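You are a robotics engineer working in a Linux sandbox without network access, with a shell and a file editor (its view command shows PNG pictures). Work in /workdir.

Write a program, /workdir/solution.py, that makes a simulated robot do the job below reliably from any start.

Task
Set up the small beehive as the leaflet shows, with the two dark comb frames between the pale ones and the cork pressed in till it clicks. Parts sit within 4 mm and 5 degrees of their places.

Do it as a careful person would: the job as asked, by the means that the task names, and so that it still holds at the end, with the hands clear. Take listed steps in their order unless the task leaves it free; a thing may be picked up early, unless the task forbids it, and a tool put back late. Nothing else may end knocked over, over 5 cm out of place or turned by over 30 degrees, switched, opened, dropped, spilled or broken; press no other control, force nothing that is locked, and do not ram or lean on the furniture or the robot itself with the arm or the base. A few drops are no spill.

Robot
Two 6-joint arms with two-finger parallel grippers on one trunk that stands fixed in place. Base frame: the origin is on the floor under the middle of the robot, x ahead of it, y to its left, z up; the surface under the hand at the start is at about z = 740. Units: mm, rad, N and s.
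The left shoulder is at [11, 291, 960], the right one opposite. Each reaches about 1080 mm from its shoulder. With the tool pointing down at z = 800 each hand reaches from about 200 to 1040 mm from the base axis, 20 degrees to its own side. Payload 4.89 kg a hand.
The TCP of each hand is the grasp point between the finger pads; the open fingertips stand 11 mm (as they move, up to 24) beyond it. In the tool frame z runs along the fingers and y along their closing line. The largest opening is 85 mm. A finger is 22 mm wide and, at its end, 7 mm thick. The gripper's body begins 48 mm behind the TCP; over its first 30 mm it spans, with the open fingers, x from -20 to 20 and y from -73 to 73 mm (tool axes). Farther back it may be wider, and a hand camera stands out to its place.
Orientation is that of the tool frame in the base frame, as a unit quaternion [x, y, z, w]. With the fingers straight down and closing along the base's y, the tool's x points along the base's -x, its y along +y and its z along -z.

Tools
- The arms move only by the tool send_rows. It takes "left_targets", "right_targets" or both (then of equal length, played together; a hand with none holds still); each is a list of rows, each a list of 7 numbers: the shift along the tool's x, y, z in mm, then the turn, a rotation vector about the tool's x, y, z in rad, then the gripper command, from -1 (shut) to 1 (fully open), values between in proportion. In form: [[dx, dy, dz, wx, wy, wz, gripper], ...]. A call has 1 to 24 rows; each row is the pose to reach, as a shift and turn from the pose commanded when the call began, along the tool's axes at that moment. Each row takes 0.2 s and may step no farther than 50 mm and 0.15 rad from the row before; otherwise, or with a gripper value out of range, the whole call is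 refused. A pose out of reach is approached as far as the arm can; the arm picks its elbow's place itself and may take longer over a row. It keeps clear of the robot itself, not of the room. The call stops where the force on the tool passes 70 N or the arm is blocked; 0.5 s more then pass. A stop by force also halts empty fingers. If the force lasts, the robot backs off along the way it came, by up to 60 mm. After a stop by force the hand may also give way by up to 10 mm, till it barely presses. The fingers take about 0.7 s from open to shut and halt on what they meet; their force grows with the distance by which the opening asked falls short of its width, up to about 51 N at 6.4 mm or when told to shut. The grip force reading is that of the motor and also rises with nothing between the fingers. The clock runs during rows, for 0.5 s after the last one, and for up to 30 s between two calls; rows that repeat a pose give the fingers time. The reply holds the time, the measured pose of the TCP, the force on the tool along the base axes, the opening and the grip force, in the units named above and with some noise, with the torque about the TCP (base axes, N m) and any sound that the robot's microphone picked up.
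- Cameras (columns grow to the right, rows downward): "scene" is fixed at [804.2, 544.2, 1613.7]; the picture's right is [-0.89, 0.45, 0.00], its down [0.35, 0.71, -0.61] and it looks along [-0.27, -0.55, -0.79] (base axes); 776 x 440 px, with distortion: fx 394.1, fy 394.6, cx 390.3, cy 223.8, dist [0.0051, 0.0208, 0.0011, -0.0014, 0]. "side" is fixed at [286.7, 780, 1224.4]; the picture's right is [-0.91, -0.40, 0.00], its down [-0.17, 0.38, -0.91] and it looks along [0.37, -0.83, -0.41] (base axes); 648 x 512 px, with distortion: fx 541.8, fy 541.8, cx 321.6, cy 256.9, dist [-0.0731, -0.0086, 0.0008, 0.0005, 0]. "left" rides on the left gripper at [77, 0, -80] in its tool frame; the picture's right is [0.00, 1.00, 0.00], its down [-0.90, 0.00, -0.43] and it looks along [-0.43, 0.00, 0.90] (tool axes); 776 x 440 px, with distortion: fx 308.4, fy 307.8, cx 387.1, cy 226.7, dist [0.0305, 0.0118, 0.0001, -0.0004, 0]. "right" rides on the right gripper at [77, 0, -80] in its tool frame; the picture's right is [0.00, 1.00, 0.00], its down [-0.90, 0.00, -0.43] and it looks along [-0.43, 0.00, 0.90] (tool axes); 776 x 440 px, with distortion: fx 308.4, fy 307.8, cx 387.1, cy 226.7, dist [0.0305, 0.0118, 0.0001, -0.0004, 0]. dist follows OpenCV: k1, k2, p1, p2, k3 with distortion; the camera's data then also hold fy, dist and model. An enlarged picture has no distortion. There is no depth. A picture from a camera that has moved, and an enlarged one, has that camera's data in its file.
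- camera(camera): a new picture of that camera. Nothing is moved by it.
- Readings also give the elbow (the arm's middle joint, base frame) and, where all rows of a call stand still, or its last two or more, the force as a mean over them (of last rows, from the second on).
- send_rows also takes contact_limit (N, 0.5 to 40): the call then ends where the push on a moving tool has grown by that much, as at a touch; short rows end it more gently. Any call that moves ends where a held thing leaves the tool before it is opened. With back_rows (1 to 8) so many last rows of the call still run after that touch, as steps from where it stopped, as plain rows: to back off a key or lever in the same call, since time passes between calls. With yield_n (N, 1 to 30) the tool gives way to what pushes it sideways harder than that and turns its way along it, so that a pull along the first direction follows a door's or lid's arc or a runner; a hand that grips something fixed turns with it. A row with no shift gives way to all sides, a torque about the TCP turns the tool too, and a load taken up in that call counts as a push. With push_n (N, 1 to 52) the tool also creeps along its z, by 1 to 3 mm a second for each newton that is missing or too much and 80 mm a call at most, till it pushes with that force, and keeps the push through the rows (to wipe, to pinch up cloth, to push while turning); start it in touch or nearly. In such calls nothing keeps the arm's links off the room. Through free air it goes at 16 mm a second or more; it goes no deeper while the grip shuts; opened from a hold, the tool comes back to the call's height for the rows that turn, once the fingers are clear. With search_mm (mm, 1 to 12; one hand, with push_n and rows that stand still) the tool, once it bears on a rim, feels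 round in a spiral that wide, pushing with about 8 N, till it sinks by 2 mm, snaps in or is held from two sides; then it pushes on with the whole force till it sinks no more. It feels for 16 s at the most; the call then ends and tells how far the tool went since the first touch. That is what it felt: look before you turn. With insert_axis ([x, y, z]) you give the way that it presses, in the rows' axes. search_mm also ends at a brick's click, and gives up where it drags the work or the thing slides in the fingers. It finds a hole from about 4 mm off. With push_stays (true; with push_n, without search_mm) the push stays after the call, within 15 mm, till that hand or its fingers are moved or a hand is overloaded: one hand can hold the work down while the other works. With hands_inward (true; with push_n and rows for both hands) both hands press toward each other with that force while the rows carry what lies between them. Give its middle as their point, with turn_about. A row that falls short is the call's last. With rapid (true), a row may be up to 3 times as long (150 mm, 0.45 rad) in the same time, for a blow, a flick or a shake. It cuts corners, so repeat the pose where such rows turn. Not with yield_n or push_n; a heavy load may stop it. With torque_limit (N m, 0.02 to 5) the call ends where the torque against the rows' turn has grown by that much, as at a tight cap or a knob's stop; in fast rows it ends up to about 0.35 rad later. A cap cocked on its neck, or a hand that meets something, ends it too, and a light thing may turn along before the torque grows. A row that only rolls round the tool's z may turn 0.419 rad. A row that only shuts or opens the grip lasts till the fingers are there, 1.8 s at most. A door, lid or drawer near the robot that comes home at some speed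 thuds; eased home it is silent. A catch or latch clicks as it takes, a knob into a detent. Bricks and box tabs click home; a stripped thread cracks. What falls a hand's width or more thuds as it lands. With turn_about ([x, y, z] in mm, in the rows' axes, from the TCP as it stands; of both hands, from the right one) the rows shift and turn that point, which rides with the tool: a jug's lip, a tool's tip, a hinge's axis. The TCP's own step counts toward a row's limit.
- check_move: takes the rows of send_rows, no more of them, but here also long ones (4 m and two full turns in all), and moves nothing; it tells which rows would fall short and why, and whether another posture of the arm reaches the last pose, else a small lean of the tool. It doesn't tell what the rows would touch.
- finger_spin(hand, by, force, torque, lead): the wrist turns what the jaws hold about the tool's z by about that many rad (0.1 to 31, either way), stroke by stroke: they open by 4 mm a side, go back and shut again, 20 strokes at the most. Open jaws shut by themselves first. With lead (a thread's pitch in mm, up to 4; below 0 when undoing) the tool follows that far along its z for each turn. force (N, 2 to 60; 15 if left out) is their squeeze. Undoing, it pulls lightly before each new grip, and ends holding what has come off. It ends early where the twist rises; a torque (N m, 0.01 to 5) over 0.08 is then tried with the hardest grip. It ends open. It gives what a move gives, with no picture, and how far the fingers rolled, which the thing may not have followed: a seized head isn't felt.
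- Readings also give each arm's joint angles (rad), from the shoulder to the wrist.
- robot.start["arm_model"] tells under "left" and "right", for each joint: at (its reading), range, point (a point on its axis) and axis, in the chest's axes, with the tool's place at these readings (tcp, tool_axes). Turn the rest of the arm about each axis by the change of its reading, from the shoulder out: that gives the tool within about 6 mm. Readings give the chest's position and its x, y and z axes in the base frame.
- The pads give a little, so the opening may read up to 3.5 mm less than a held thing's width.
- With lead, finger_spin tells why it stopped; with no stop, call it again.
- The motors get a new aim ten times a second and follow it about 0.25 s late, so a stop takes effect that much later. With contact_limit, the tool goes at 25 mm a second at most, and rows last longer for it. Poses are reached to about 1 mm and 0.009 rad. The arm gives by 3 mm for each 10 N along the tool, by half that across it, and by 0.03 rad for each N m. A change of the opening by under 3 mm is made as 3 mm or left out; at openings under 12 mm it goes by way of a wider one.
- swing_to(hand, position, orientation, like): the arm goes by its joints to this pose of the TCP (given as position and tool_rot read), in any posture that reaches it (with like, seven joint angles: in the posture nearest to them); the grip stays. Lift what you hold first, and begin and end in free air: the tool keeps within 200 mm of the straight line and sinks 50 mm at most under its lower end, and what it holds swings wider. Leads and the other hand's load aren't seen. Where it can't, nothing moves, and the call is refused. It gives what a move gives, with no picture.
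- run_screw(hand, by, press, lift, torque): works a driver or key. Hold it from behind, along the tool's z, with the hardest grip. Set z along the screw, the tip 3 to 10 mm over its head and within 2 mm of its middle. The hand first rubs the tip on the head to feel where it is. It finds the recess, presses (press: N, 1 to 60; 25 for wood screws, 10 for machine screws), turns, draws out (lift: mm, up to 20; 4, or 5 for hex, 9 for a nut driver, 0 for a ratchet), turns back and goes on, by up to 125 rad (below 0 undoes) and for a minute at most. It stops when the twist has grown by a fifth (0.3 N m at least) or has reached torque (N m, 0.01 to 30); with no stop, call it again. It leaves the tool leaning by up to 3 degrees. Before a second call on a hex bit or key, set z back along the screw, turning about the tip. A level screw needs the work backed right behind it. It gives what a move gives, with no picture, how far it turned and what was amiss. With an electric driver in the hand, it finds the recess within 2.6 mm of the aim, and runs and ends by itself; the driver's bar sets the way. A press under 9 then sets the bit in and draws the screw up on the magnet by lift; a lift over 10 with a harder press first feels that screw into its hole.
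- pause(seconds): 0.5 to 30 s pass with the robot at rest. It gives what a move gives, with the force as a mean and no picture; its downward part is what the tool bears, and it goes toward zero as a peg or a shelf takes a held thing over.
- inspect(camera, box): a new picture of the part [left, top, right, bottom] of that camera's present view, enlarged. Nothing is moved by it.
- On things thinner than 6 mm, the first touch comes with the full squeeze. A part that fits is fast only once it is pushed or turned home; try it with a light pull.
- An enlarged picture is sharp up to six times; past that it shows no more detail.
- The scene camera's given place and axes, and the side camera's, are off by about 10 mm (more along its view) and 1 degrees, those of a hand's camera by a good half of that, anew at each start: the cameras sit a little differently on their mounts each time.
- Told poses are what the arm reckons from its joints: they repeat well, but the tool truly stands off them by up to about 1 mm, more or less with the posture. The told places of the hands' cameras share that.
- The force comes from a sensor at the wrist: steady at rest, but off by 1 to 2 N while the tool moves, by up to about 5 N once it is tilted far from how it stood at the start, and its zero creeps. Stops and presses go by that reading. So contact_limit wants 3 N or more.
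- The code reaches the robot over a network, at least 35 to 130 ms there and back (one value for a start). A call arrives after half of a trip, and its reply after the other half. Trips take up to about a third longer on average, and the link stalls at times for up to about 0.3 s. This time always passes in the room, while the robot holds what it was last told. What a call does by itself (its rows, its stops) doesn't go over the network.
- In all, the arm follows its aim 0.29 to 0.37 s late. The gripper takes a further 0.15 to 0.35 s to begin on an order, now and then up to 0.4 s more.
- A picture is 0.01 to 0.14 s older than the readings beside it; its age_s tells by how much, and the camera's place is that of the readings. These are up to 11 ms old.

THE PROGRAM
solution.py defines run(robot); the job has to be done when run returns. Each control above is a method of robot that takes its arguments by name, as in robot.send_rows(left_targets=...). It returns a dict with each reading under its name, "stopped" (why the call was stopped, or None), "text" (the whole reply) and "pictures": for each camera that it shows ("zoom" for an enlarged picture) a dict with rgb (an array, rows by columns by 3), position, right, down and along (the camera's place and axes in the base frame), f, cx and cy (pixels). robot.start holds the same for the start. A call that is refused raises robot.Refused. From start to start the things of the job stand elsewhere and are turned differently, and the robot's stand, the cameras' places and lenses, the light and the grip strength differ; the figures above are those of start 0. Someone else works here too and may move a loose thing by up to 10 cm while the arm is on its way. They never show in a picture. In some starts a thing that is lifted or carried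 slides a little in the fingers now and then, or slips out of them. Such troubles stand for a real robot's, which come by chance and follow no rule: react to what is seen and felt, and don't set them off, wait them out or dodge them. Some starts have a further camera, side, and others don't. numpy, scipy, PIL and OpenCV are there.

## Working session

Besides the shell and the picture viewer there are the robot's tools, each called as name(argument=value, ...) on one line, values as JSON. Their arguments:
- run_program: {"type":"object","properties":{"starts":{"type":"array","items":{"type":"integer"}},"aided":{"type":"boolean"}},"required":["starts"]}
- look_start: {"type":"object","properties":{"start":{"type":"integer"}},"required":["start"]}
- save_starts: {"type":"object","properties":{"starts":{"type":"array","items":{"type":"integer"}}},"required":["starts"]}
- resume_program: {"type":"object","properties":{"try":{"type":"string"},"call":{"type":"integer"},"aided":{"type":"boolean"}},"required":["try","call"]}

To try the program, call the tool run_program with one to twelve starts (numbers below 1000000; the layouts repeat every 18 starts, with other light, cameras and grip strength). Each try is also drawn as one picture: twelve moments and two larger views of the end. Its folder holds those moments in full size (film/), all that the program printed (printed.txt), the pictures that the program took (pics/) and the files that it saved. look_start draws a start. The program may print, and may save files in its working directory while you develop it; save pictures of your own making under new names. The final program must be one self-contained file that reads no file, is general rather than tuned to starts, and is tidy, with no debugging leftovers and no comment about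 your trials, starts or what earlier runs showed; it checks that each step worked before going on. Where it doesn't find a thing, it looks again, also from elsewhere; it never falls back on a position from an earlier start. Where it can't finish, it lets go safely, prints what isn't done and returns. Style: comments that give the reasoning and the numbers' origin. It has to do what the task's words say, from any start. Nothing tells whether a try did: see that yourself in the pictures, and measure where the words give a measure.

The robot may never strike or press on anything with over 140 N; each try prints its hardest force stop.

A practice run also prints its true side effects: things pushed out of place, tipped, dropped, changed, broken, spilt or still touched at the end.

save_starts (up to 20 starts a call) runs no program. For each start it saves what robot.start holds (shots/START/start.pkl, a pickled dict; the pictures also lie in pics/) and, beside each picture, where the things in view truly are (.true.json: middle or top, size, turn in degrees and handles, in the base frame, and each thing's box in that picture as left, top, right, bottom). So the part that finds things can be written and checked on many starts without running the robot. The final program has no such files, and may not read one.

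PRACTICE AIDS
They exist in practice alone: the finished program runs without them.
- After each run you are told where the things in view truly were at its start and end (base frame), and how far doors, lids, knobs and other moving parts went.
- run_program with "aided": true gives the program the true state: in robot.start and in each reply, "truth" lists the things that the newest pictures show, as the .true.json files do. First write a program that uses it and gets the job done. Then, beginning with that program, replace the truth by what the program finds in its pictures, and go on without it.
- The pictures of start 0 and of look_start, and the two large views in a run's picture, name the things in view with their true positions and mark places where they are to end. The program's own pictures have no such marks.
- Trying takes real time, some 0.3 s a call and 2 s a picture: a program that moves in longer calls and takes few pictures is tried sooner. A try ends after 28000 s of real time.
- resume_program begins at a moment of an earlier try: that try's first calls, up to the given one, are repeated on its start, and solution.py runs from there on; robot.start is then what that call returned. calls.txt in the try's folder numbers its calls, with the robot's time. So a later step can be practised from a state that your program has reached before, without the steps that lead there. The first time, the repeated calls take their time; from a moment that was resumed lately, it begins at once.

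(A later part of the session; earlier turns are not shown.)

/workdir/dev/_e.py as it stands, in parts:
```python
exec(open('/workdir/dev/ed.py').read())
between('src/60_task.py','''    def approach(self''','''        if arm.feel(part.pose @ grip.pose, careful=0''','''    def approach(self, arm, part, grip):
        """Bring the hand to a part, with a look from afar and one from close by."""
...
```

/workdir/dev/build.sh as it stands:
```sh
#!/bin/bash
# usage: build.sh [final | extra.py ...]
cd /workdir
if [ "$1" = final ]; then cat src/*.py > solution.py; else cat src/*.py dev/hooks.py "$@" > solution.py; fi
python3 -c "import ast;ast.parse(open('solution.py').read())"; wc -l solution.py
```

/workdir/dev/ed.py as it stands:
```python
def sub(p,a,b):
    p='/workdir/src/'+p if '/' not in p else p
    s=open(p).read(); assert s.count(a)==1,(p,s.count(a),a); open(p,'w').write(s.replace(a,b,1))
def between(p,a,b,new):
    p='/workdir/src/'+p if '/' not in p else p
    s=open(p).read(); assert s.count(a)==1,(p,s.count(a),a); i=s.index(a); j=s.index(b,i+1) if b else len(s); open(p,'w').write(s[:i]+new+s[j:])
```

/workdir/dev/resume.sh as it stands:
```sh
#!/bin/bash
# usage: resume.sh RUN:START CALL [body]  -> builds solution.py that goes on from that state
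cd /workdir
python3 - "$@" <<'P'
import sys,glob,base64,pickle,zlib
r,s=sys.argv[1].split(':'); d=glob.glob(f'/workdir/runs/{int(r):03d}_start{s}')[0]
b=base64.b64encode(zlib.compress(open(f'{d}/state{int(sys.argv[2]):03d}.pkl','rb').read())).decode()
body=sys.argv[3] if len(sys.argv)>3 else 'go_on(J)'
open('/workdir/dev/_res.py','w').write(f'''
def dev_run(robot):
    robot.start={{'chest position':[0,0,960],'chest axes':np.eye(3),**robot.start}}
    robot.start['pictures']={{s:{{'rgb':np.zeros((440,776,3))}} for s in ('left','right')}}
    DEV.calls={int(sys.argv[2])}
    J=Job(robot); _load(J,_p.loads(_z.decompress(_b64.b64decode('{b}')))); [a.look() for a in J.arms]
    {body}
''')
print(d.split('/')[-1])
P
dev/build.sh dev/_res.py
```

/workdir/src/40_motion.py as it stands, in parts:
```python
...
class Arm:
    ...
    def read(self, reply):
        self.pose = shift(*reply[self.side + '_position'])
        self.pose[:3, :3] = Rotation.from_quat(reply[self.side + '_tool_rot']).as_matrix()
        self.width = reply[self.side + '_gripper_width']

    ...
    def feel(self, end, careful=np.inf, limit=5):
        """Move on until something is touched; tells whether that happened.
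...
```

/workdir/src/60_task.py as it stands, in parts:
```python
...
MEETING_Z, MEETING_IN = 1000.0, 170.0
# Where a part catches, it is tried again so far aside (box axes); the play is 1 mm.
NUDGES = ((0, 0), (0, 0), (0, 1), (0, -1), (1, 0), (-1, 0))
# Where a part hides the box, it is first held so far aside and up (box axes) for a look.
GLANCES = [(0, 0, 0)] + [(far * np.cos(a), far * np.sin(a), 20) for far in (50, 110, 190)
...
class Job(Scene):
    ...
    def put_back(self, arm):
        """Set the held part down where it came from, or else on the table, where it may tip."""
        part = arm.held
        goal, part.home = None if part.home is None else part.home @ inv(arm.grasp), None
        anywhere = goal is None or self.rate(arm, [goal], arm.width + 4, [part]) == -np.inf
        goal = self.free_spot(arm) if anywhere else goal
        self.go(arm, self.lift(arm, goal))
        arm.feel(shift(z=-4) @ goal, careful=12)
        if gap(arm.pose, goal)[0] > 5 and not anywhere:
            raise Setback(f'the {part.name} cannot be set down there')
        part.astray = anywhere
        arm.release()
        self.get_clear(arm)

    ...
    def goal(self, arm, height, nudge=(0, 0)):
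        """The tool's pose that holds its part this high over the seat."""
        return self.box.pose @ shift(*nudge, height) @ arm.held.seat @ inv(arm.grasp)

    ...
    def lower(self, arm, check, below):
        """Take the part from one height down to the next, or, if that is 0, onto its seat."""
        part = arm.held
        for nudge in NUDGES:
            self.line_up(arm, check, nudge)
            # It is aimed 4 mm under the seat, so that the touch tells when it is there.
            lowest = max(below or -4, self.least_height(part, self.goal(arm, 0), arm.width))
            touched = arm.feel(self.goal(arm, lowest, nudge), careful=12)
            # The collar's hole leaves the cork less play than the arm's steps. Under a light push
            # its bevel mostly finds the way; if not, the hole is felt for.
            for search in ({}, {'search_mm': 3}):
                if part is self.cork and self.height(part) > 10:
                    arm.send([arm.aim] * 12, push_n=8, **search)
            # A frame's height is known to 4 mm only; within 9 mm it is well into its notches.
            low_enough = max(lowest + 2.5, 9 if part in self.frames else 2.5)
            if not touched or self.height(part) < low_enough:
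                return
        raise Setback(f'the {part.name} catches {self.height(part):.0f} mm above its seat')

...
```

```bash
cd /workdir && python3 - <<'E'
exec(open('/workdir/dev/ed.py').read())
T='60_task.py'
sub(T,"""# Where a part catches, it is tried again so far aside (box axes); the play is 1 mm.
NUDGES = ((0, 0), (0, 0), (0, 1), (0, -1), (1, 0), (-1, 0))
""","""# Where a part catches, it is offered again so far aside (box axes), in steps within its play.
NUDGES = ((0, 0), (0, 0.5), (0, -0.5), (0.7, 0), (-0.7, 0), (0, 1.1), (0, -1.1))
""")
sub(T,"""        part = arm.held
        for nudge in NUDGES:
""","""        part = arm.held
        # The gate rubs in its guides, with up to the 7 N at which the box slides.
        limit = 10 if part is self.gate else 5
        for nudge in NUDGES:
""")
sub(T,"arm.feel(self.goal(arm, lowest, nudge), careful=12)","arm.feel(self.goal(arm, lowest, nudge), careful=12, limit=limit)")
E
dev/resume.sh 46:129 167 "J.put_in(J.holder())"
```

```text
046_start129
2452 solution.py
```

resume_program(try="046_start129", call=167)

```text
start 129: the program ran to its end; ended at 375 s after 16 calls; force stops 0; side effects: none; picture: runs/048_start129/film.png
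truly, at the start (base frame, mm): hive box middle [481.0, -14.0, 802.0], turned -96.0 degrees; foundation frame middle [610.0, -215.0, 798.0], turned -90.0 degrees; comb frame middle [610.0, -265.0, 798.0], turned -90.0 degrees; comb frame middle [610.0, -365.0, 798.0], turned -90.0 degrees; foundation frame middle [610.0, -315.0, 798.0], turned -90.0 degrees; syrup feeder middle [694.0, 131.0, 790.0], turned -178.0 degrees; entrance gate middle [490.0, 200.0, 744.0], turned -174.0 degrees; crown board middle [427.0, -273.0, 752.0], turned -85.0 degrees; hive roof middle [464.0, 374.0, 786.0], turned 1.0 degrees; cork middle [677.0, 382.0, 753.0], turned -177.0 degrees; leaflet middle [870.0, 275.0, 873.0], turned -80.0 degrees
truly, at the end (base frame, mm): hive box middle [482.0, -12.0, 802.0], turned -96.0 degrees; foundation frame middle [505.0, 66.0, 806.0], turned -96.0 degrees; comb frame middle [499.0, 30.0, 806.0], turned -96.0 degrees; comb frame middle [495.0, -6.0, 806.0], turned -96.0 degrees; foundation frame middle [492.0, -42.0, 806.0], turned -96.0 degrees; syrup feeder middle [486.0, -86.0, 802.0], turned -96.0 degrees; entrance gate middle [410.0, 39.0, 796.0], turned -96.0 degrees; crown board middle [427.0, -273.0, 752.0], turned -85.0 degrees; hive roof middle [464.0, 374.0, 786.0], turned 1.0 degrees; cork middle [677.0, 382.0, 753.0], turned -177.0 degrees
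END calls 183 pics 6 sim 374.7 real 45 cpu 2 missing ['crown board', 'cork', 'roof']
```

```bash
cd /workdir && grep "lowered\|Setback\|STOP\|line_up" runs/048_start129/log.txt | cut -c1-170; dev/build.sh; for r in 039_start118 041_start123 046_start130 045_start125; do echo == $r; grep -B3 "^Setback.*slipped" runs/$r/log.txt | grep "#\|go " | cut -c1-200; done
```

```text
[174 t359] line_up right 62.0 [0 0]
   lowered gate 0.6
2445 solution.py
== 039_start118
[80 t180] go right (546.6,14.0,1002.7 h-160.2 t169.0,60.9)
     #82 right {} rows 10 asked [ 60.25 279.55  -5.51] at [553.3, -13.9, 1002.8] F [-0.5, -0.6, 0.5] T [0.09, -0.07, 0.01] w 0.0 STOP stopped in row 8 (right hand): the held thing left the tool; the c
== 041_start123
     #114 right {'contact_limit': 6} rows 7 asked [ 0.01 -0.13 27.93] at [610.3, -364.7, 848.6] F [-1.0, 0.0, -1.0] T [-0.01, -0.16, 0.02] w 39.6   
     #116 right {} rows 6 asked [   0.2    -0.48 -124.59] at [609.9, -365.6, 969.8] F [-1.0, 0.3, -0.9] T [-0.05, -0.15, 0.0] w 0.0 STOP stopped in row 5 (right hand): the held thing left the tool; th
== 046_start130
[132 t286] go right (718.0,105.7,1024.7 h-151.9 t158.5,84.8)
     #134 right {} rows 11 asked [-249.25  102.13  -25.6 ] at [724.1, 88.0, 1022.7] F [-0.5, 0.3, 0.1] T [0.0, -0.06, 0.01] w 0.0 STOP stopped in row 9 (right hand): the held thing left the tool; the 
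== 045_start125
[34 t100] go right (406.0,-106.2,1000.0 h-75.0 t-46.6,173.8)
     #36 right {} rows 17 asked [201.95 160.27   1.77] at [407.6, -108.0, 1000.0] F [0.3, 0.5, -0.2] T [-0.07, 0.05, -0.01] w 0.0 STOP stopped in row 16 (right hand): the held thing left the tool; the
```

```bash
cd /workdir && ls && cat dev/build.sh && wc -l src/*.py && awk 'length>100' src/*.py | head && python3 dev/unused.py
```

```text
dev
pics
runs
shots
solution.py
src
start0
#!/bin/bash
# usage: build.sh [final | extra.py ...]
cd /workdir
if [ "$1" = final ]; then cat src/*.py > solution.py; else cat src/*.py dev/hooks.py "$@" > solution.py; fi
python3 -c "import ast;ast.parse(open('solution.py').read())"; wc -l solution.py
    22 src/00_head.py
   139 src/10_geometry.py
   155 src/20_models.py
   319 src/30_vision.py
   258 src/35_hunt.py
   207 src/40_motion.py
   311 src/50_scene.py
   183 src/55_parts.py
   723 src/60_task.py
  2317 total
unused top run
no self lookout
```

```bash
cd /workdir && dev/build.sh final && sed -n 1,640p solution.py
```

```text
2317 solution.py
"""Set up the small beehive as its leaflet shows.

The order is the leaflet's: the pale frames into the outer notches, the dark ones between them,
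the feeder into its bay, the gate down its guides, the crown board, the cork, the roof.

The parts fit with about 1 mm of play, while the hand cameras are told only to about 6 mm. So
each hand first calibrates its camera on the hive box. From then on every place comes from
fitting a model of the part to the edges in a fresh picture: before each grasp, in the fingers,
before each placing, and once more after letting go.
"""

from contextlib import contextmanager
from copy import copy
from functools import lru_cache
from itertools import chain, islice, permutations, product

import cv2
import numpy as np
from numpy.linalg import inv, norm
from scipy.spatial import ConvexHull, KDTree
from scipy.spatial.transform import Rotation

# ---------------------------------------------------------------------------
# Geometry. A pose is a 4 x 4 matrix; lengths are in mm, angles in rad.
# ---------------------------------------------------------------------------

DEG = np.pi / 180
UP = np.array([0.0, 0.0, 1.0])


def shift(x=0.0, y=0.0, z=0.0):
    pose = np.eye(4)
    pose[:3, 3] = x, y, z
    return pose


def turn(x=0.0, y=0.0, z=0.0):
    """The pose that turns by this rotation vector."""
    pose = np.eye(4)
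    pose[:3, :3] = cv2.Rodrigues(np.array([x, y, z], float))[0]
    return pose


def rotvec(pose):
    return Rotation.from_matrix(pose[:3, :3]).as_rotvec()


def place(pose, points):
    return np.asarray(points, float) @ pose[:3, :3].T + pose[:3, 3]


def heading(pose):
    return np.arctan2(pose[1, 0], pose[0, 0])


def gap(a, b):
    """How far two poses lie apart: (mm, rad)."""
    between = inv(a) @ b
    return norm(between[:3, 3]), norm(rotvec(between))


class Solid:
    """A convex piece of one colour. Its edges are used for fitting only if it is `traced`."""

    def __init__(self, corners, colour=None, traced=True):
        self.corners = np.array(corners, float)
        self.colour, self.traced = colour, traced and colour is not None
        hull = ConvexHull(self.corners)
        self.planes = np.unique(hull.equations.round(5), axis=0)
        self.edges = []
        for i, others in enumerate(hull.neighbors):
            for j in others[others > i]:
                normals = hull.equations[[i, j], :3]
                if normals[0] @ normals[1] < 0.9999:
                    ends = np.intersect1d(hull.simplices[i], hull.simplices[j])
                    self.edges.append((*self.corners[ends], *normals))

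    def distance(self, points):
        """Signed distance: exact before a face, a little short before an edge."""
        return (points @ self.planes[:, :3].T + self.planes[:, 3]).max(-1)

    def hides(self, points, eye):
        """Which of the points lie behind this piece for the eye."""
        outside = points @ self.planes[:, :3].T + self.planes[:, 3] + 0.05
        rate = (eye - points) @ self.planes[:, :3].T
        crossing = -outside / np.where(abs(rate) < 1e-9, 1e-9, rate)
        enter = np.where(rate < 0, crossing, 0).max(1).clip(0)
        leave = np.where(rate >= 0, crossing, 1).min(1).clip(None, 1)
        return enter < leave


def block(xs, ys, zs, colour=None, traced=True):
    """A cuboid; a single number stands for that half size about zero."""
    spans = [(-s, s) if np.isscalar(s) else s for s in (xs, ys, zs)]
    return Solid(list(product(*spans)), colour, traced)


def rounded(xs, ys, zs, radius, colour):
    """A cuboid with rounded edges."""
    ball = np.array([d / norm(d) for d in np.array(list(product((-1, 0, 1), repeat=3))) if d.any()])
    core = np.array(list(product(*[(low + radius, high - radius) for low, high in (xs, ys, zs)])))
    return Solid((core[:, None] + radius * ball).reshape(-1, 3), colour)


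def lathed(profile, colour=None, traced=True):
    """A round piece about the z axis, through these (radius, z)."""
    angles = np.arange(32) * np.pi / 16
    return Solid([(r * np.cos(a), r * np.sin(a), z) for a in angles for r, z in profile],
                 colour, traced)


def drum(radius, zs, colour=None, traced=True):
    return lathed([(radius, z) for z in zs], colour, traced)


class Model:
    """A rigid thing made of convex pieces, with points spread along its edges.

    A short edge gets up to `least` points, so that a bar's ends count beside its long sides.
    `decals` are thin pieces that stand for holes and openings when the thing is drawn.
    """

    def __init__(self, solids, spacing, decals=(), least=1):
        self.solids, self.decals = solids, list(decals)
        self.corners = np.vstack([s.corners for s in solids])
        self.low, self.high = self.corners.min(0), self.corners.max(0)
        self.middle = (self.low + self.high) / 2
        self.radius = norm(self.corners - self.middle, axis=1).max()
        rows, colours = [], []
        for solid in solids + self.decals:
            for a, b, n1, n2 in solid.edges if solid.traced else ():
                count = max(int(norm(b - a) / spacing), min(least, int(norm(b - a) / 1.2) + 1))
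                for t in (np.arange(count) + 0.5) / count:
                    rows.append((a + t * (b - a), (b - a) / norm(b - a), n1, n2))
                    colours.append(solid.colour)
        rows = np.array(rows).reshape(-1, 4, 3)
        # Where another piece carries on flush with a face, there is no edge to be seen.
        points, n1, n2 = rows[:, 0], rows[:, 2], rows[:, 3]
        real = ((self.distance(points + 0.3 * n1 - 0.1 * n2) > 0)
                & (self.distance(points + 0.3 * n2 - 0.1 * n1) > 0))
        self.points, self.tangents, self.n1, self.n2 = rows[real].transpose(1, 0, 2)
        self.colours = np.array(colours)[real]

    def distance(self, points):
        return np.min([s.distance(points) for s in self.solids], axis=0)

    def hides(self, points, eye):
        return np.any([s.hides(points, eye) for s in self.solids], axis=0)

    def visible(self, eye):
        """(edge points in sight, which of them lie on the outline of their piece)."""
        sight = (eye - self.points) / norm(eye - self.points, axis=1, keepdims=True)
        facing1, facing2 = (self.n1 * sight).sum(1), (self.n2 * sight).sum(1)
        outline = (facing1 > 0) != (facing2 > 0)
        # Beside a face seen at a grazing angle, a crease can't be told from the outline.
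        crease = (np.minimum(facing1, facing2) > 0.2) & ((self.n1 * self.n2).sum(1) < 0.9)
        index = np.flatnonzero(outline | crease)
        index = index[~self.hides(self.points[index], eye)]
        return index, outline[index]


# ---------------------------------------------------------------------------
# The things. Sizes were measured by triangulation in hand camera pictures. Each thing's
# origin is under its middle, z up. Pieces are listed from the bottom up, as they are drawn.
# ---------------------------------------------------------------------------

TABLE_Z = 740.0

# Hive box: x runs toward the feeder bay, the entrance is on the -y side.
RIM_Z, LEDGE_Z, NOTCH_Z, FLOOR_Z = 124.0, 116.0, 100.0, 12.0
NOTCH_X = (-79.0, -43.0, -7.0, 29.0)
BAY_X, GUIDES_X, WALL_Y, GUIDES_TOP_Z = 74.0, -43.0, -79.0, 70.0


def box_model():
    pieces = [block(105, 73, (0, FLOOR_Z)), block((-83, -3), (-105, WALL_Y), (0, FLOOR_Z), 'white')]
    for xs in ((-71, -59), (-27, -15)):
        pieces.append(block(xs, (-87.5, -84), (FLOOR_Z, GUIDES_TOP_Z), 'white'))
    for xs in ((-71, -63.5), (-22.5, -15)):
        pieces.append(block(xs, (-84, WALL_Y), (FLOOR_Z, GUIDES_TOP_Z), 'white', False))
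    for side in (-1, 1):
        pieces.append(block(111, sorted((73 * side, 79 * side)), (0, RIM_Z), 'blue'))
        pieces.append(block(sorted((105 * side, 111 * side)), 73, (0, RIM_Z), 'blue'))
        pieces.append(block(sorted((97 * side, 105 * side)), 73, (0, LEDGE_Z)))
        pieces.append(block(97, sorted((65 * side, 73 * side)), (0, NOTCH_Z)))
        teeth = np.r_[-97, np.add.outer(NOTCH_X, (-12, 12)).ravel(), 97].reshape(-1, 2)
        pieces += [block(xs, sorted((65 * side, 73 * side)), (NOTCH_Z, LEDGE_Z)) for xs in teeth]
    opening = block(105, 73, (RIM_Z - 0.1, RIM_Z), 'other', False)
    return Model(pieces, 6, [opening])


def frame_model(colour, comb=None):
    """A 22 x 144 x 12 top bar along y, with 80 mm of frame hanging under it. While it hangs,
    only the bar is in sight; the rest is traced if the comb's colour is given."""
    pieces = [block(9.5, 58, (0, 80), colour if comb else 'other', bool(comb)),
              block(11, 72, (80, 92), colour)]
    return Model(pieces, 3, [block(9.6, 52, (6, 80), comb, False)] if comb else [], least=16)


def feeder_model():
    """An open 44 x 127 x 100 trough with a 12 mm bar across it. Its 3 mm walls are rounded
    above and below, draw in by 1.4 mm toward the foot, and meet in corners of 4 mm radius."""
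    arc = [(np.cos(a), np.sin(a)) for a in np.linspace(0, np.pi / 2, 5)]
    section = [(-4.5, 0)] + [(2.5 * c - 3.9, 2.5 - 2.5 * s) for c, s in arc]
    section += [(side * (1.1 + c / 2) - 1.6, 99.5 + s / 2) for c, s in arc for side in (-1, 1)]
    pieces = [block(19, 60, (0, 3), 'green', False), block(19, 6, (60, 99), 'green')]
    for side in (-1, 1):
        walls = [[(side * (22 + out), y, z) for out, z in section for y in (-59.5, 59.5)],
                 [(x, side * (63.5 + out), z) for out, z in section for x in (-18, 18)]]
        walls += [[(side * (18 + out + 4 * c), end * (59.5 + out + 4 * s), z) for c, s in arc
                   for out, z in ((-1.4, 1), (0, 99))] for end in (-1, 1)]
        for corners in walls:
            wall = Solid(corners, 'green')
            # Only its long, rounded edges are real; the others are where it joins the next.
            wall.edges = [(a, b, n1, n2) for a, b, n1, n2 in wall.edges
                          if norm(b - a) > 30 and n1 @ n2 > 0.85]
            pieces.append(wall)
    return Model(pieces, 3)


def gate_model():
    """A 40 x 4 x 88 plate, its back at y = 0, with a knob at the top and two air slits."""
    plate = Solid([(side * x, y, z) for side in (-1, 1) for y in (-4, 0)
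                   for x, z in ((17, 0), (20, 3), (20, 88))], 'yellow')
    slits = [block(12, (-4, 0), (z - 2, z + 2), 'other', False) for z in (10, 17)]
    return Model([rounded((-11, 11), (-22.3, -2), (68.5, 88), 2, 'yellow'), plate], 2, slits)


def roof_model():
    slopes = [Solid([(x, side * y, z - depth) for x in (-125, 125) for depth in (0, 3)
                     for y, z in ((0, 71), (97, 25.5))], 'red') for side in (-1, 1)]
    skirt = Solid([(x, y, z) for x in (-119, 119)
                   for y, z in ((-87, 0), (87, 0), (-87, 26), (87, 26), (0, 67))], 'white')
    return Model([skirt, *slopes, block(80, 9, (67, 92), 'white')], 5, least=14)


def leaflet_model():
    """The card leans back by 30 degrees from its lower edge, which is its x axis, onto a prop.
    Only its foot is searched for, as its top is seen against the white wall or not at all; so
    that is known to 8 mm only."""
    foot = Solid([(x, 153 * t + dy, 265 * t) for x in (-210, 210) for dy in (0, 2)
                  for t in (0, 0.15)], 'white')
    rest = Solid([(x, 153 * t + dy, 265 * t) for x in (-210, 210)
                  for t, dy in ((0.15, 0), (0.15, 2), (1, -8), (1, 8))], 'any', False)
    prop = Solid([(x, y, z) for x in (-150, 150) for y, z in ((15, 0), (193, 0), (130, 200))],
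                 'any', False)
    card = Model([prop, rest, foot], 8)
    card.middle = foot.corners.mean(0)
    return card


BOX = box_model()
PALE_FRAME, DARK_FRAME = frame_model('wood'), frame_model('brown')
FALLEN = {PALE_FRAME: frame_model('wood', 'yellow'), DARK_FRAME: frame_model('brown', 'comb')}
FEEDER, GATE, ROOF = feeder_model(), gate_model(), roof_model()
BOARD = Model([block(104, 72, (0, 8), 'wood'), drum(22, (8, 24), 'white')], 4,
              [drum(13.4, (23.9, 24), 'other', False)])
CORK = Model([lathed([(12.5, 0), (13, 2), (13, 12.5)], 'wood'),
              lathed([(17, 12.5), (17, 24), (15.3, 26)], 'wood')], 2)
STAND = Model([block(25, 40, (0, 35), 'wood')], 4, [block(2.5, 21, (34.9, 35), 'other', False)])
# The rack's x runs across the frames; they hang 12 mm above the table.
RACK = Model([block(116, 82, (0, 6))] + [block(98, sorted((side * y, side * 79)), (0, z))
                                         for side in (-1, 1) for y, z in ((65, 92), (73, 102))], 10)
RACK_HANG_Z, RACK_PITCH = 12.0, 50.0
LEAFLET = leaflet_model()
# The wall at the table's far edge (x = 0), with the shelf that a raised wrist could meet.
WALL = Model([block((0, 100), 2000, 2500), block((-190, 0), 2000, (1410, 2500))], 10)
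# The trunk and the other arm's shoulder, as the left arm has them about the chest.
TRUNK = Model([block((-200, 100), (-520, 300), (-960, 140))], 10)


def fingertips(opening):
    """How far the fingertips stand beyond the TCP: 11 mm when open and 24 when shut, as
    the fingers swing on 57.5 mm links that stand 37 mm out when open."""
    return 11 + np.sqrt(57.5 ** 2 - (37 - (85 - opening) / 2) ** 2) - 44


@lru_cache(maxsize=None)
def hand_model(opening):
    """The gripper in its tool frame, at an opening in whole mm, without the camera."""
    half, tip = opening / 2, fingertips(opening)
    palm = Solid([(x, side * y, z) for x in (-21, 21) for side in (-1, 1)
                  for y, z in ((22, -48), (42, -85), (42, -100))])
    pieces = [palm, drum(39, (-200, -98)), block((-58, -36), 18, (-127, -82))]
    for side in (-1, 1):
        finger = [(half, tip), (half + 7, tip), (half + 12, tip - 9), (half + 12.5, tip - 38),
                  (half, tip - 38)]
        knuckle = [(half + 2, tip - 36), (half + 13, tip - 36), (half + 30, tip - 44),
                   (half + 33, tip - 53), (half + 3, tip - 50)]
        links = [(half + 4, tip - 48), (half + 33, tip - 53), (64 + opening / 9, -72),
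                 (55, -84), (8, -80)]
        for outline, width in ((finger, 11), (knuckle, 14), (links, 20)):
            pieces.append(Solid([(x, side * y, z) for x in (-width, width) for y, z in outline]))
    return Model(pieces, 10)


CAMERA_BODY = block((36, 105), 20, (-129, -74))


@lru_cache(maxsize=None)
def whole_hand(opening):
    """The gripper with its camera, for reckoning clearances."""
    return Model(hand_model(opening).solids + [CAMERA_BODY], 10)


@lru_cache(maxsize=None)
def hand_points(opening):
    return surface_points(whole_hand(opening).solids)


def surface_points(solids, spacing=12):
    points = np.vstack([np.linspace(a, b, int(norm(b - a) / spacing) + 2)
                        for solid in solids for a, b, _, _ in solid.edges])
    return points[np.unique((points / 4).round(), axis=0, return_index=True)[1]]


# ---------------------------------------------------------------------------
# Vision: colours give the rough place of a thing, its edges the exact one.
# ---------------------------------------------------------------------------
< truncated lines 321-332 >
...0), (-0.25, 2.0))],
    'brown': [((0.50, 0.88), (-0.42, 0.06), (-0.7, 0.65))],
    'comb': [((0.50, 1.00), (-1.30, -0.42), (-0.9, 0.65))],
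    'white': [((0.03, 0.28), (0.11, 0.34), (0.25, 2.0))],
    'table': [((-0.09, 0.09), (-0.09, 0.09), (-0.6, 0.6))],
}


def log_colours(rgb):
    logs = np.log(cv2.GaussianBlur(rgb.astype(np.float32), (0, 0), 0.9) + 4)
    return np.dstack([logs[..., 0] - logs[..., 1], logs[..., 2] - logs[..., 1], logs.max(2)])


def table_colour(rgb):
    """The table's colour in a wide view: the median of all that is dull green."""
    logs = log_colours(rgb)
    green = cv2.inRange(logs, (-0.5, -0.55, np.log(40)), (-0.03, -0.05, 6)) > 0
    return np.median(logs[green], axis=0) if green.any() else np.array([-0.15, -0.24, 4.6])


class View:
    """An undistorted picture. `mount` corrects the told place of its camera; `near` lists
    the grippers that block its sight, as (model, pose)."""

    def __init__(self, picture, mount, table, near=()):
        self.told = shift(*picture['position'])
        axes = np.array([picture['right'], picture['down'], picture['along']]).T
        self.told[:3, :3] = Rotation.from_matrix(axes).as_matrix()
        self.pose = self.told @ mount
        self.f, self.centre = picture['f'], np.array([picture['cx'], picture['cy']])
        self.near = list(near)
        rgb = picture['rgb']
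        self.size = np.array(rgb.shape[1::-1])
        smooth = cv2.GaussianBlur(rgb.astype(np.float32) / 255, (0, 0), 0.8)
        self.lab = cv2.cvtColor(smooth, cv2.COLOR_RGB2Lab)
        logs = log_colours(rgb) - table.astype(np.float32)
        self.masks = {colour: np.any([cv2.inRange(logs, *zip(*spans)) for spans in ranges], axis=0)
                      for colour, ranges in COLOURS.items()}

    @property
    def eye(self):
        return self.pose[:3, 3]

    def mask(self, colour):
        return self.masks[colour].astype(np.float32)

    def project(self, points, pose=None):
        pose = self.pose if pose is None else pose
        local = (points - pose[:3, 3]) @ pose[:3, :3]
        return local[..., :2] / np.maximum(local[..., 2:], 5) * self.f + self.centre

    def onto_level(self, pixels, z):
        """The points at height z that these pixels show."""
        rays = np.c_[(pixels - self.centre) / self.f, np.ones(len(pixels))] @ self.pose[:3, :3].T
        return self.eye + rays * ((z - self.eye[2]) / np.minimum(rays[:, 2], -0.05))[:, None]

    def shows(self, model, pose, others):
        """(the model's edge points that are in the picture and not hidden, which of them lie on
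        its outline, how many points its whole outline has)."""
        index, outline = model.visible(place(inv(pose), self.eye))
        points = place(pose, model.points[index])
        pixels = self.project(points)
        keep = ((pixels > 5) & (pixels < self.size - 6)).all(1)
        for other, at in [*self.near, *others]:
            back = inv(at)
            keep[keep] = ~other.hides(place(back, points[keep]), place(back, self.eye))
        return index[keep], outline[keep], int(outline.sum())

    def open_sight(self):
        """1 where no gripper is in the way."""
        free = np.ones(self.size[::-1], np.uint8)
        for model, pose in self.near:
            for solid in model.solids:
                corners = place(pose, solid.corners)
                if ((corners - self.eye) @ self.pose[:3, 2]).min() > 5:
                    paint(free, self.project(corners), 0)
        return cv2.erode(free, np.ones((7, 7), np.uint8)).astype(np.float32)


def paint(image, pixels, value):
    outline = cv2.convexHull((pixels.clip(-2e4, 2e4) * 16).astype(np.int32))
    cv2.fillConvexPoly(image, outline, value, shift=4)


def sample(image, pixels):
    pixels = pixels.astype(np.float32)
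    return cv2.remap(image, pixels[..., 0], pixels[..., 1], cv2.INTER_LINEAR,
                     borderMode=cv2.BORDER_REPLICATE)


class Edges:
    """The picture's edges that lie within `reach` pixels of a model's, as drawn at `pose`.

    A rough search takes only outlines that have the right colour inside and another outside.
    """

    def __init__(self, view, model, pose, reach, others=(), rough=False):
        self.view = view
        index, outline, self.whole = view.shows(model, pose, others)
        if rough:
            index, outline = index[outline], outline[outline]
        points = place(pose, model.points[index])
        pixels = view.project(points)
        self.expected = int(outline.sum())
        if not len(index):
            self.points, self.outline, self.colours = points, outline, model.colours[index]
            self.pixels = self.normals = pixels
            return

        along = view.project(points + model.tangents[index] @ pose[:3, :3].T * 0.1) - pixels
        along /= norm(along, axis=1, keepdims=True) + 1e-12
        across = along[:, ::-1] * [-1, 1]
        outward = (model.n1 + model.n2)[index] @ pose[:3, :3].T
        outward = view.project(points + outward * 0.1) - pixels
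        across *= np.where((across * outward).sum(1) < 0, -1, 1)[:, None]

        steps = np.arange(-reach - 1, reach + 1.01, 0.5)
        lines = pixels[:, None] + steps[:, None] * across[:, None]
        profile = np.mean([sample(view.lab, lines + k * along[:, None]) for k in (-2, 0, 2)], 0)
        contrast = norm(profile[:, 2:] - profile[:, :-2], axis=2)
        steps, lines = steps[2:-2], lines[:, 2:-2]
        before, peak, after = contrast[:, :-2], contrast[:, 1:-1], contrast[:, 2:]
        inside, outside = np.zeros_like(peak), np.zeros_like(peak)
        for colour in set(model.colours[index]):
            own = model.colours[index] == colour
            mask, step = view.mask(colour), across[own][:, None]
            inside[own] = np.maximum(sample(mask, lines[own] - 1.5 * step),
                                     sample(mask, lines[own] - 3.5 * step))
            outside[own] = sample(mask, lines[own] + 3.5 * step)
        # 1.5 Lab units per pixel is well above the cameras' grain after the smoothing.
        merit = np.sqrt(peak) * ((peak > before) & (peak >= after) & (peak > 1.5) & (inside > 0.4))
        merit *= np.exp(-(steps / reach) ** 2) * (1 - outside if rough else 1)
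        rows, best = np.arange(len(index)), merit.argmax(1)
        a, b, c = before[rows, best], peak[rows, best], after[rows, best]
        offset = steps[best] + 0.25 * (a - c) / np.minimum(a - 2 * b + c, -1e-6)
        found = merit[rows, best] > 0.3
        self.points, self.outline = model.points[index][found], outline[found]
        self.colours, self.normals = model.colours[index][found], across[found]
        self.pixels = pixels[found] + offset[found, None] * self.normals

    def misfit(self, pose, camera=None):
        drawn = self.view.project(place(pose, self.points), camera)
        return ((drawn - self.pixels) * self.normals).sum(1)


def solve(misfit, start, sigma, scale):
    """Robust Gauss-Newton for pixel misfits, with a prior of `sigma` about zero.

    Neighbouring edge points err alike, so all of them count as 40 at most, of 0.3 px each.
    """
    x = np.array(start, float)
    for _ in range(4):
        r = misfit(x)
        if not len(r):
            break
        slope = np.array([misfit(x + step) - r for step in np.diag(sigma) * 1e-4]).T * 1e4
        weight = min(1, 40 / len(r)) / 0.3 ** 2 / (1 + (r / scale) ** 2)
        normal = slope.T @ (slope * weight[:, None]) + np.eye(len(x))
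        x -= sigma * np.linalg.solve(normal, slope.T @ (weight * r) + x / sigma)
    return x


def motion(x):
    return shift(*x[:3]) @ turn(*x[3:])


def about_middle(model, pose, change):
    """`pose`, changed along the base's axes about the thing's middle."""
    middle = place(pose, model.middle)
    return shift(*middle) @ change @ shift(*-middle) @ pose


# How freely a fit may move a thing (mm and rad). One that stands on the table keeps its
# height but for the arm's own error of about 1 mm.
STANDING = np.array([50, 50, 0.5, 0.002, 0.002, 0.5])
NEARBY = np.array([1.5, 1.5, 1.5, 0.02, 0.02, 0.02])
FREE = np.array([30, 30, 30, 0.3, 0.3, 0.3])


class Fit:
    """A model fitted to pictures, starting from a guess that is good to `reach` pixels.

    `sigma` holds along the axes of `about`; by default the base's, at the thing's middle.
    `support` is the number of outline points found, `missed` that of the others in sight;
    `quality` is the found ones' share of both, and `cover` their share of the whole outline.
    """

    def __init__(self, views, model, guess, sigma, about=None, others=(), reach=10):
        about = shift(*place(guess, model.middle)) if about is None else about
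        local, x = inv(about) @ guess, np.zeros(6)
        stages = [(r, True) for r in (24, 16, 10, 6) if r <= reach] + [(4, False), (2.5, False)]
        for radius, rough in stages:
            self.pose = about @ motion(x) @ local
            found = [Edges(view, model, self.pose, radius, others, rough) for view in views]
            x = solve(lambda x: np.concatenate([e.misfit(about @ motion(x) @ local)
                                                for e in found]), x, sigma, radius / 4)
        self.pose = about @ motion(x) @ local
        self.edges = found
        self.support = sum(int((abs(e.misfit(self.pose))[e.outline] < 1.2).sum()) for e in found)
        self.missed = sum(e.expected for e in found) - self.support
        self.quality = self.support / max(1, self.support + self.missed)
        self.cover = self.support / max(1, sum(e.whole for e in found))


def colour_match(view, masks, model, pose, scale):
    """Slide the model, drawn in its colours at `pose`, over the reduced colour masks.

    Returns how much more of each colour lies inside its patch than in a band round it (1 at
    best), and the pose at that place.
    """
    pieces = [s for s in model.solids + model.decals if s.colour]
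    drawn = [view.project(place(pose, s.corners)) * scale for s in pieces]
    extent = np.vstack([pixels for piece, pixels in zip(pieces, drawn) if piece.colour != 'any'])
    low = np.floor(extent.min(0)).astype(int) - 4
    size = np.ceil(extent.max(0)).astype(int) + 5 - low
    if size.max() > 250:
        return -1, pose
    labels = np.zeros(size[::-1], np.uint8)
    names = ['other', 'any', *masks]
    for piece, pixels in zip(pieces, drawn):
        paint(labels, pixels - low, names.index(piece.colour))
    slack = int(size.max() * 0.3) + 2
    corner = low - slack
    total, weights = 0, 0
    for colour, mask in masks.items():
        patch = (labels == names.index(colour)).astype(np.float32)
        band = (cv2.dilate(patch, np.ones((7, 7), np.uint8)) - patch) * (labels != 1)
        if patch.any() and band.any():
            window = cv2.warpAffine(mask, np.float32([[1, 0, -corner[0]], [0, 1, -corner[1]]]),
                                    tuple(int(n) for n in size + 2 * slack))
            weight = patch.sum() ** 0.25
            template = patch / patch.sum() - band / band.sum()
            total = total + weight * cv2.matchTemplate(window, template, cv2.TM_CCORR)
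            weights += weight
    if not weights:
        return -1, pose
    _, score, _, at = cv2.minMaxLoc(total / weights)
    middle = place(pose, model.middle)
    moved = view.onto_level(view.project(middle)[None] + (np.array(at) - slack) / scale, middle[2])
    return score, shift(*(moved[0] - middle)) @ pose


def colour_search(view, model, attitudes, within, count=4):
    """Rough poses of the model in a picture, best first, as (score, pose).

    `attitudes` are its possible poses about the origin, `within` tells which places are allowed.
    """
    free = view.open_sight()
    colours = sorted({s.colour for s in model.solids + model.decals} & set(COLOURS))
    main = max(set(model.colours), key=list(model.colours).count)
    pixels = np.argwhere((view.mask(main) * free)[::2, ::2])[:, ::-1] * 2.0
    level = np.mean([place(a, model.middle)[2] for a in attitudes])
    points = view.onto_level(pixels, level)
    points = points[within(points)]
    if not len(points):
        return []
    # One seed for each cell, of the thing's own size, that shows enough of its main colour.
    _, cell, number = np.unique((points[:, :2] / (model.radius * 0.9)).round(), axis=0,
                                return_inverse=True, return_counts=True)
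    matches, reduced = [], {}
    for k in np.argsort(-number)[:150]:
        seed = points[cell.ravel() == k].mean(0)
        radius = model.radius * view.f / max(50, (seed - view.eye) @ view.pose[:3, 2])
        if 4 * number[k] < 0.05 * radius ** 2:
            continue
        scale = min(1, 2 ** (np.round(2 * np.log2(28 / radius)) / 2))
        if scale not in reduced:
            reduced[scale] = {c: cv2.resize(view.mask(c) * free, None, fx=scale, fy=scale,
                                            interpolation=cv2.INTER_AREA) for c in colours}
        for attitude in attitudes:
            offset = seed - place(attitude, model.middle)
            pose = shift(*offset[:2]) @ attitude
            matches.append((*colour_match(view, reduced[scale], model, pose, scale), scale))
    matches.sort(key=lambda m: -m[0])
    # The perspective changes with the place, so the best are drawn again where they landed.
    matches = [colour_match(view, reduced[scale], model, pose, scale)
               for _, pose, scale in matches[:12 * count]]
    best = []
    for score, pose in sorted(matches, key=lambda m: -m[0]):
        repeats = any(gap(pose, p)[0] < 15 and gap(pose, p)[1] < 12 * DEG for _, p in best)
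        if score > 0.2 and not repeats and within(place(pose, model.middle)[None])[0]:
            best.append((score, pose))
    return best[:count]


def spins(rest=np.eye(4), through=360, step=12):
    """A resting pose, turned about the vertical in steps, on the table."""
    return [shift(z=TABLE_Z) @ turn(z=a * DEG) @ rest for a in range(0, through, step)]


WORKSPACE = block((200, 1150), 800, (0, 2000))


def table_top(views):
    """The part of the table that the pictures show, within the arms' reach, as an upright prism."""
    greens = [cv2.erode(view.mask('table'), np.ones((7, 7), np.uint8)) for view in views]
    points = np.vstack([view.onto_level(np.argwhere(green[::4, ::4])[:, ::-1] * 4.0, TABLE_Z)
                        for view, green in zip(views, greens)])
    points = points[WORKSPACE.distance(points) < 0]
    if len(points) < 100:
        return WORKSPACE
    outline = cv2.convexHull(points[:, :2].astype(np.float32))[:, 0]
    return Solid([(x, y, z) for x, y in outline for z in (0, 2000)])


# ---------------------------------------------------------------------------
# Finding a thing that has fallen, and may lie any way up on anything. Two clues lead to it:
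# patches of its colours, and edges in space, that the known things don't account for.
# ---------------------------------------------------------------------------
```

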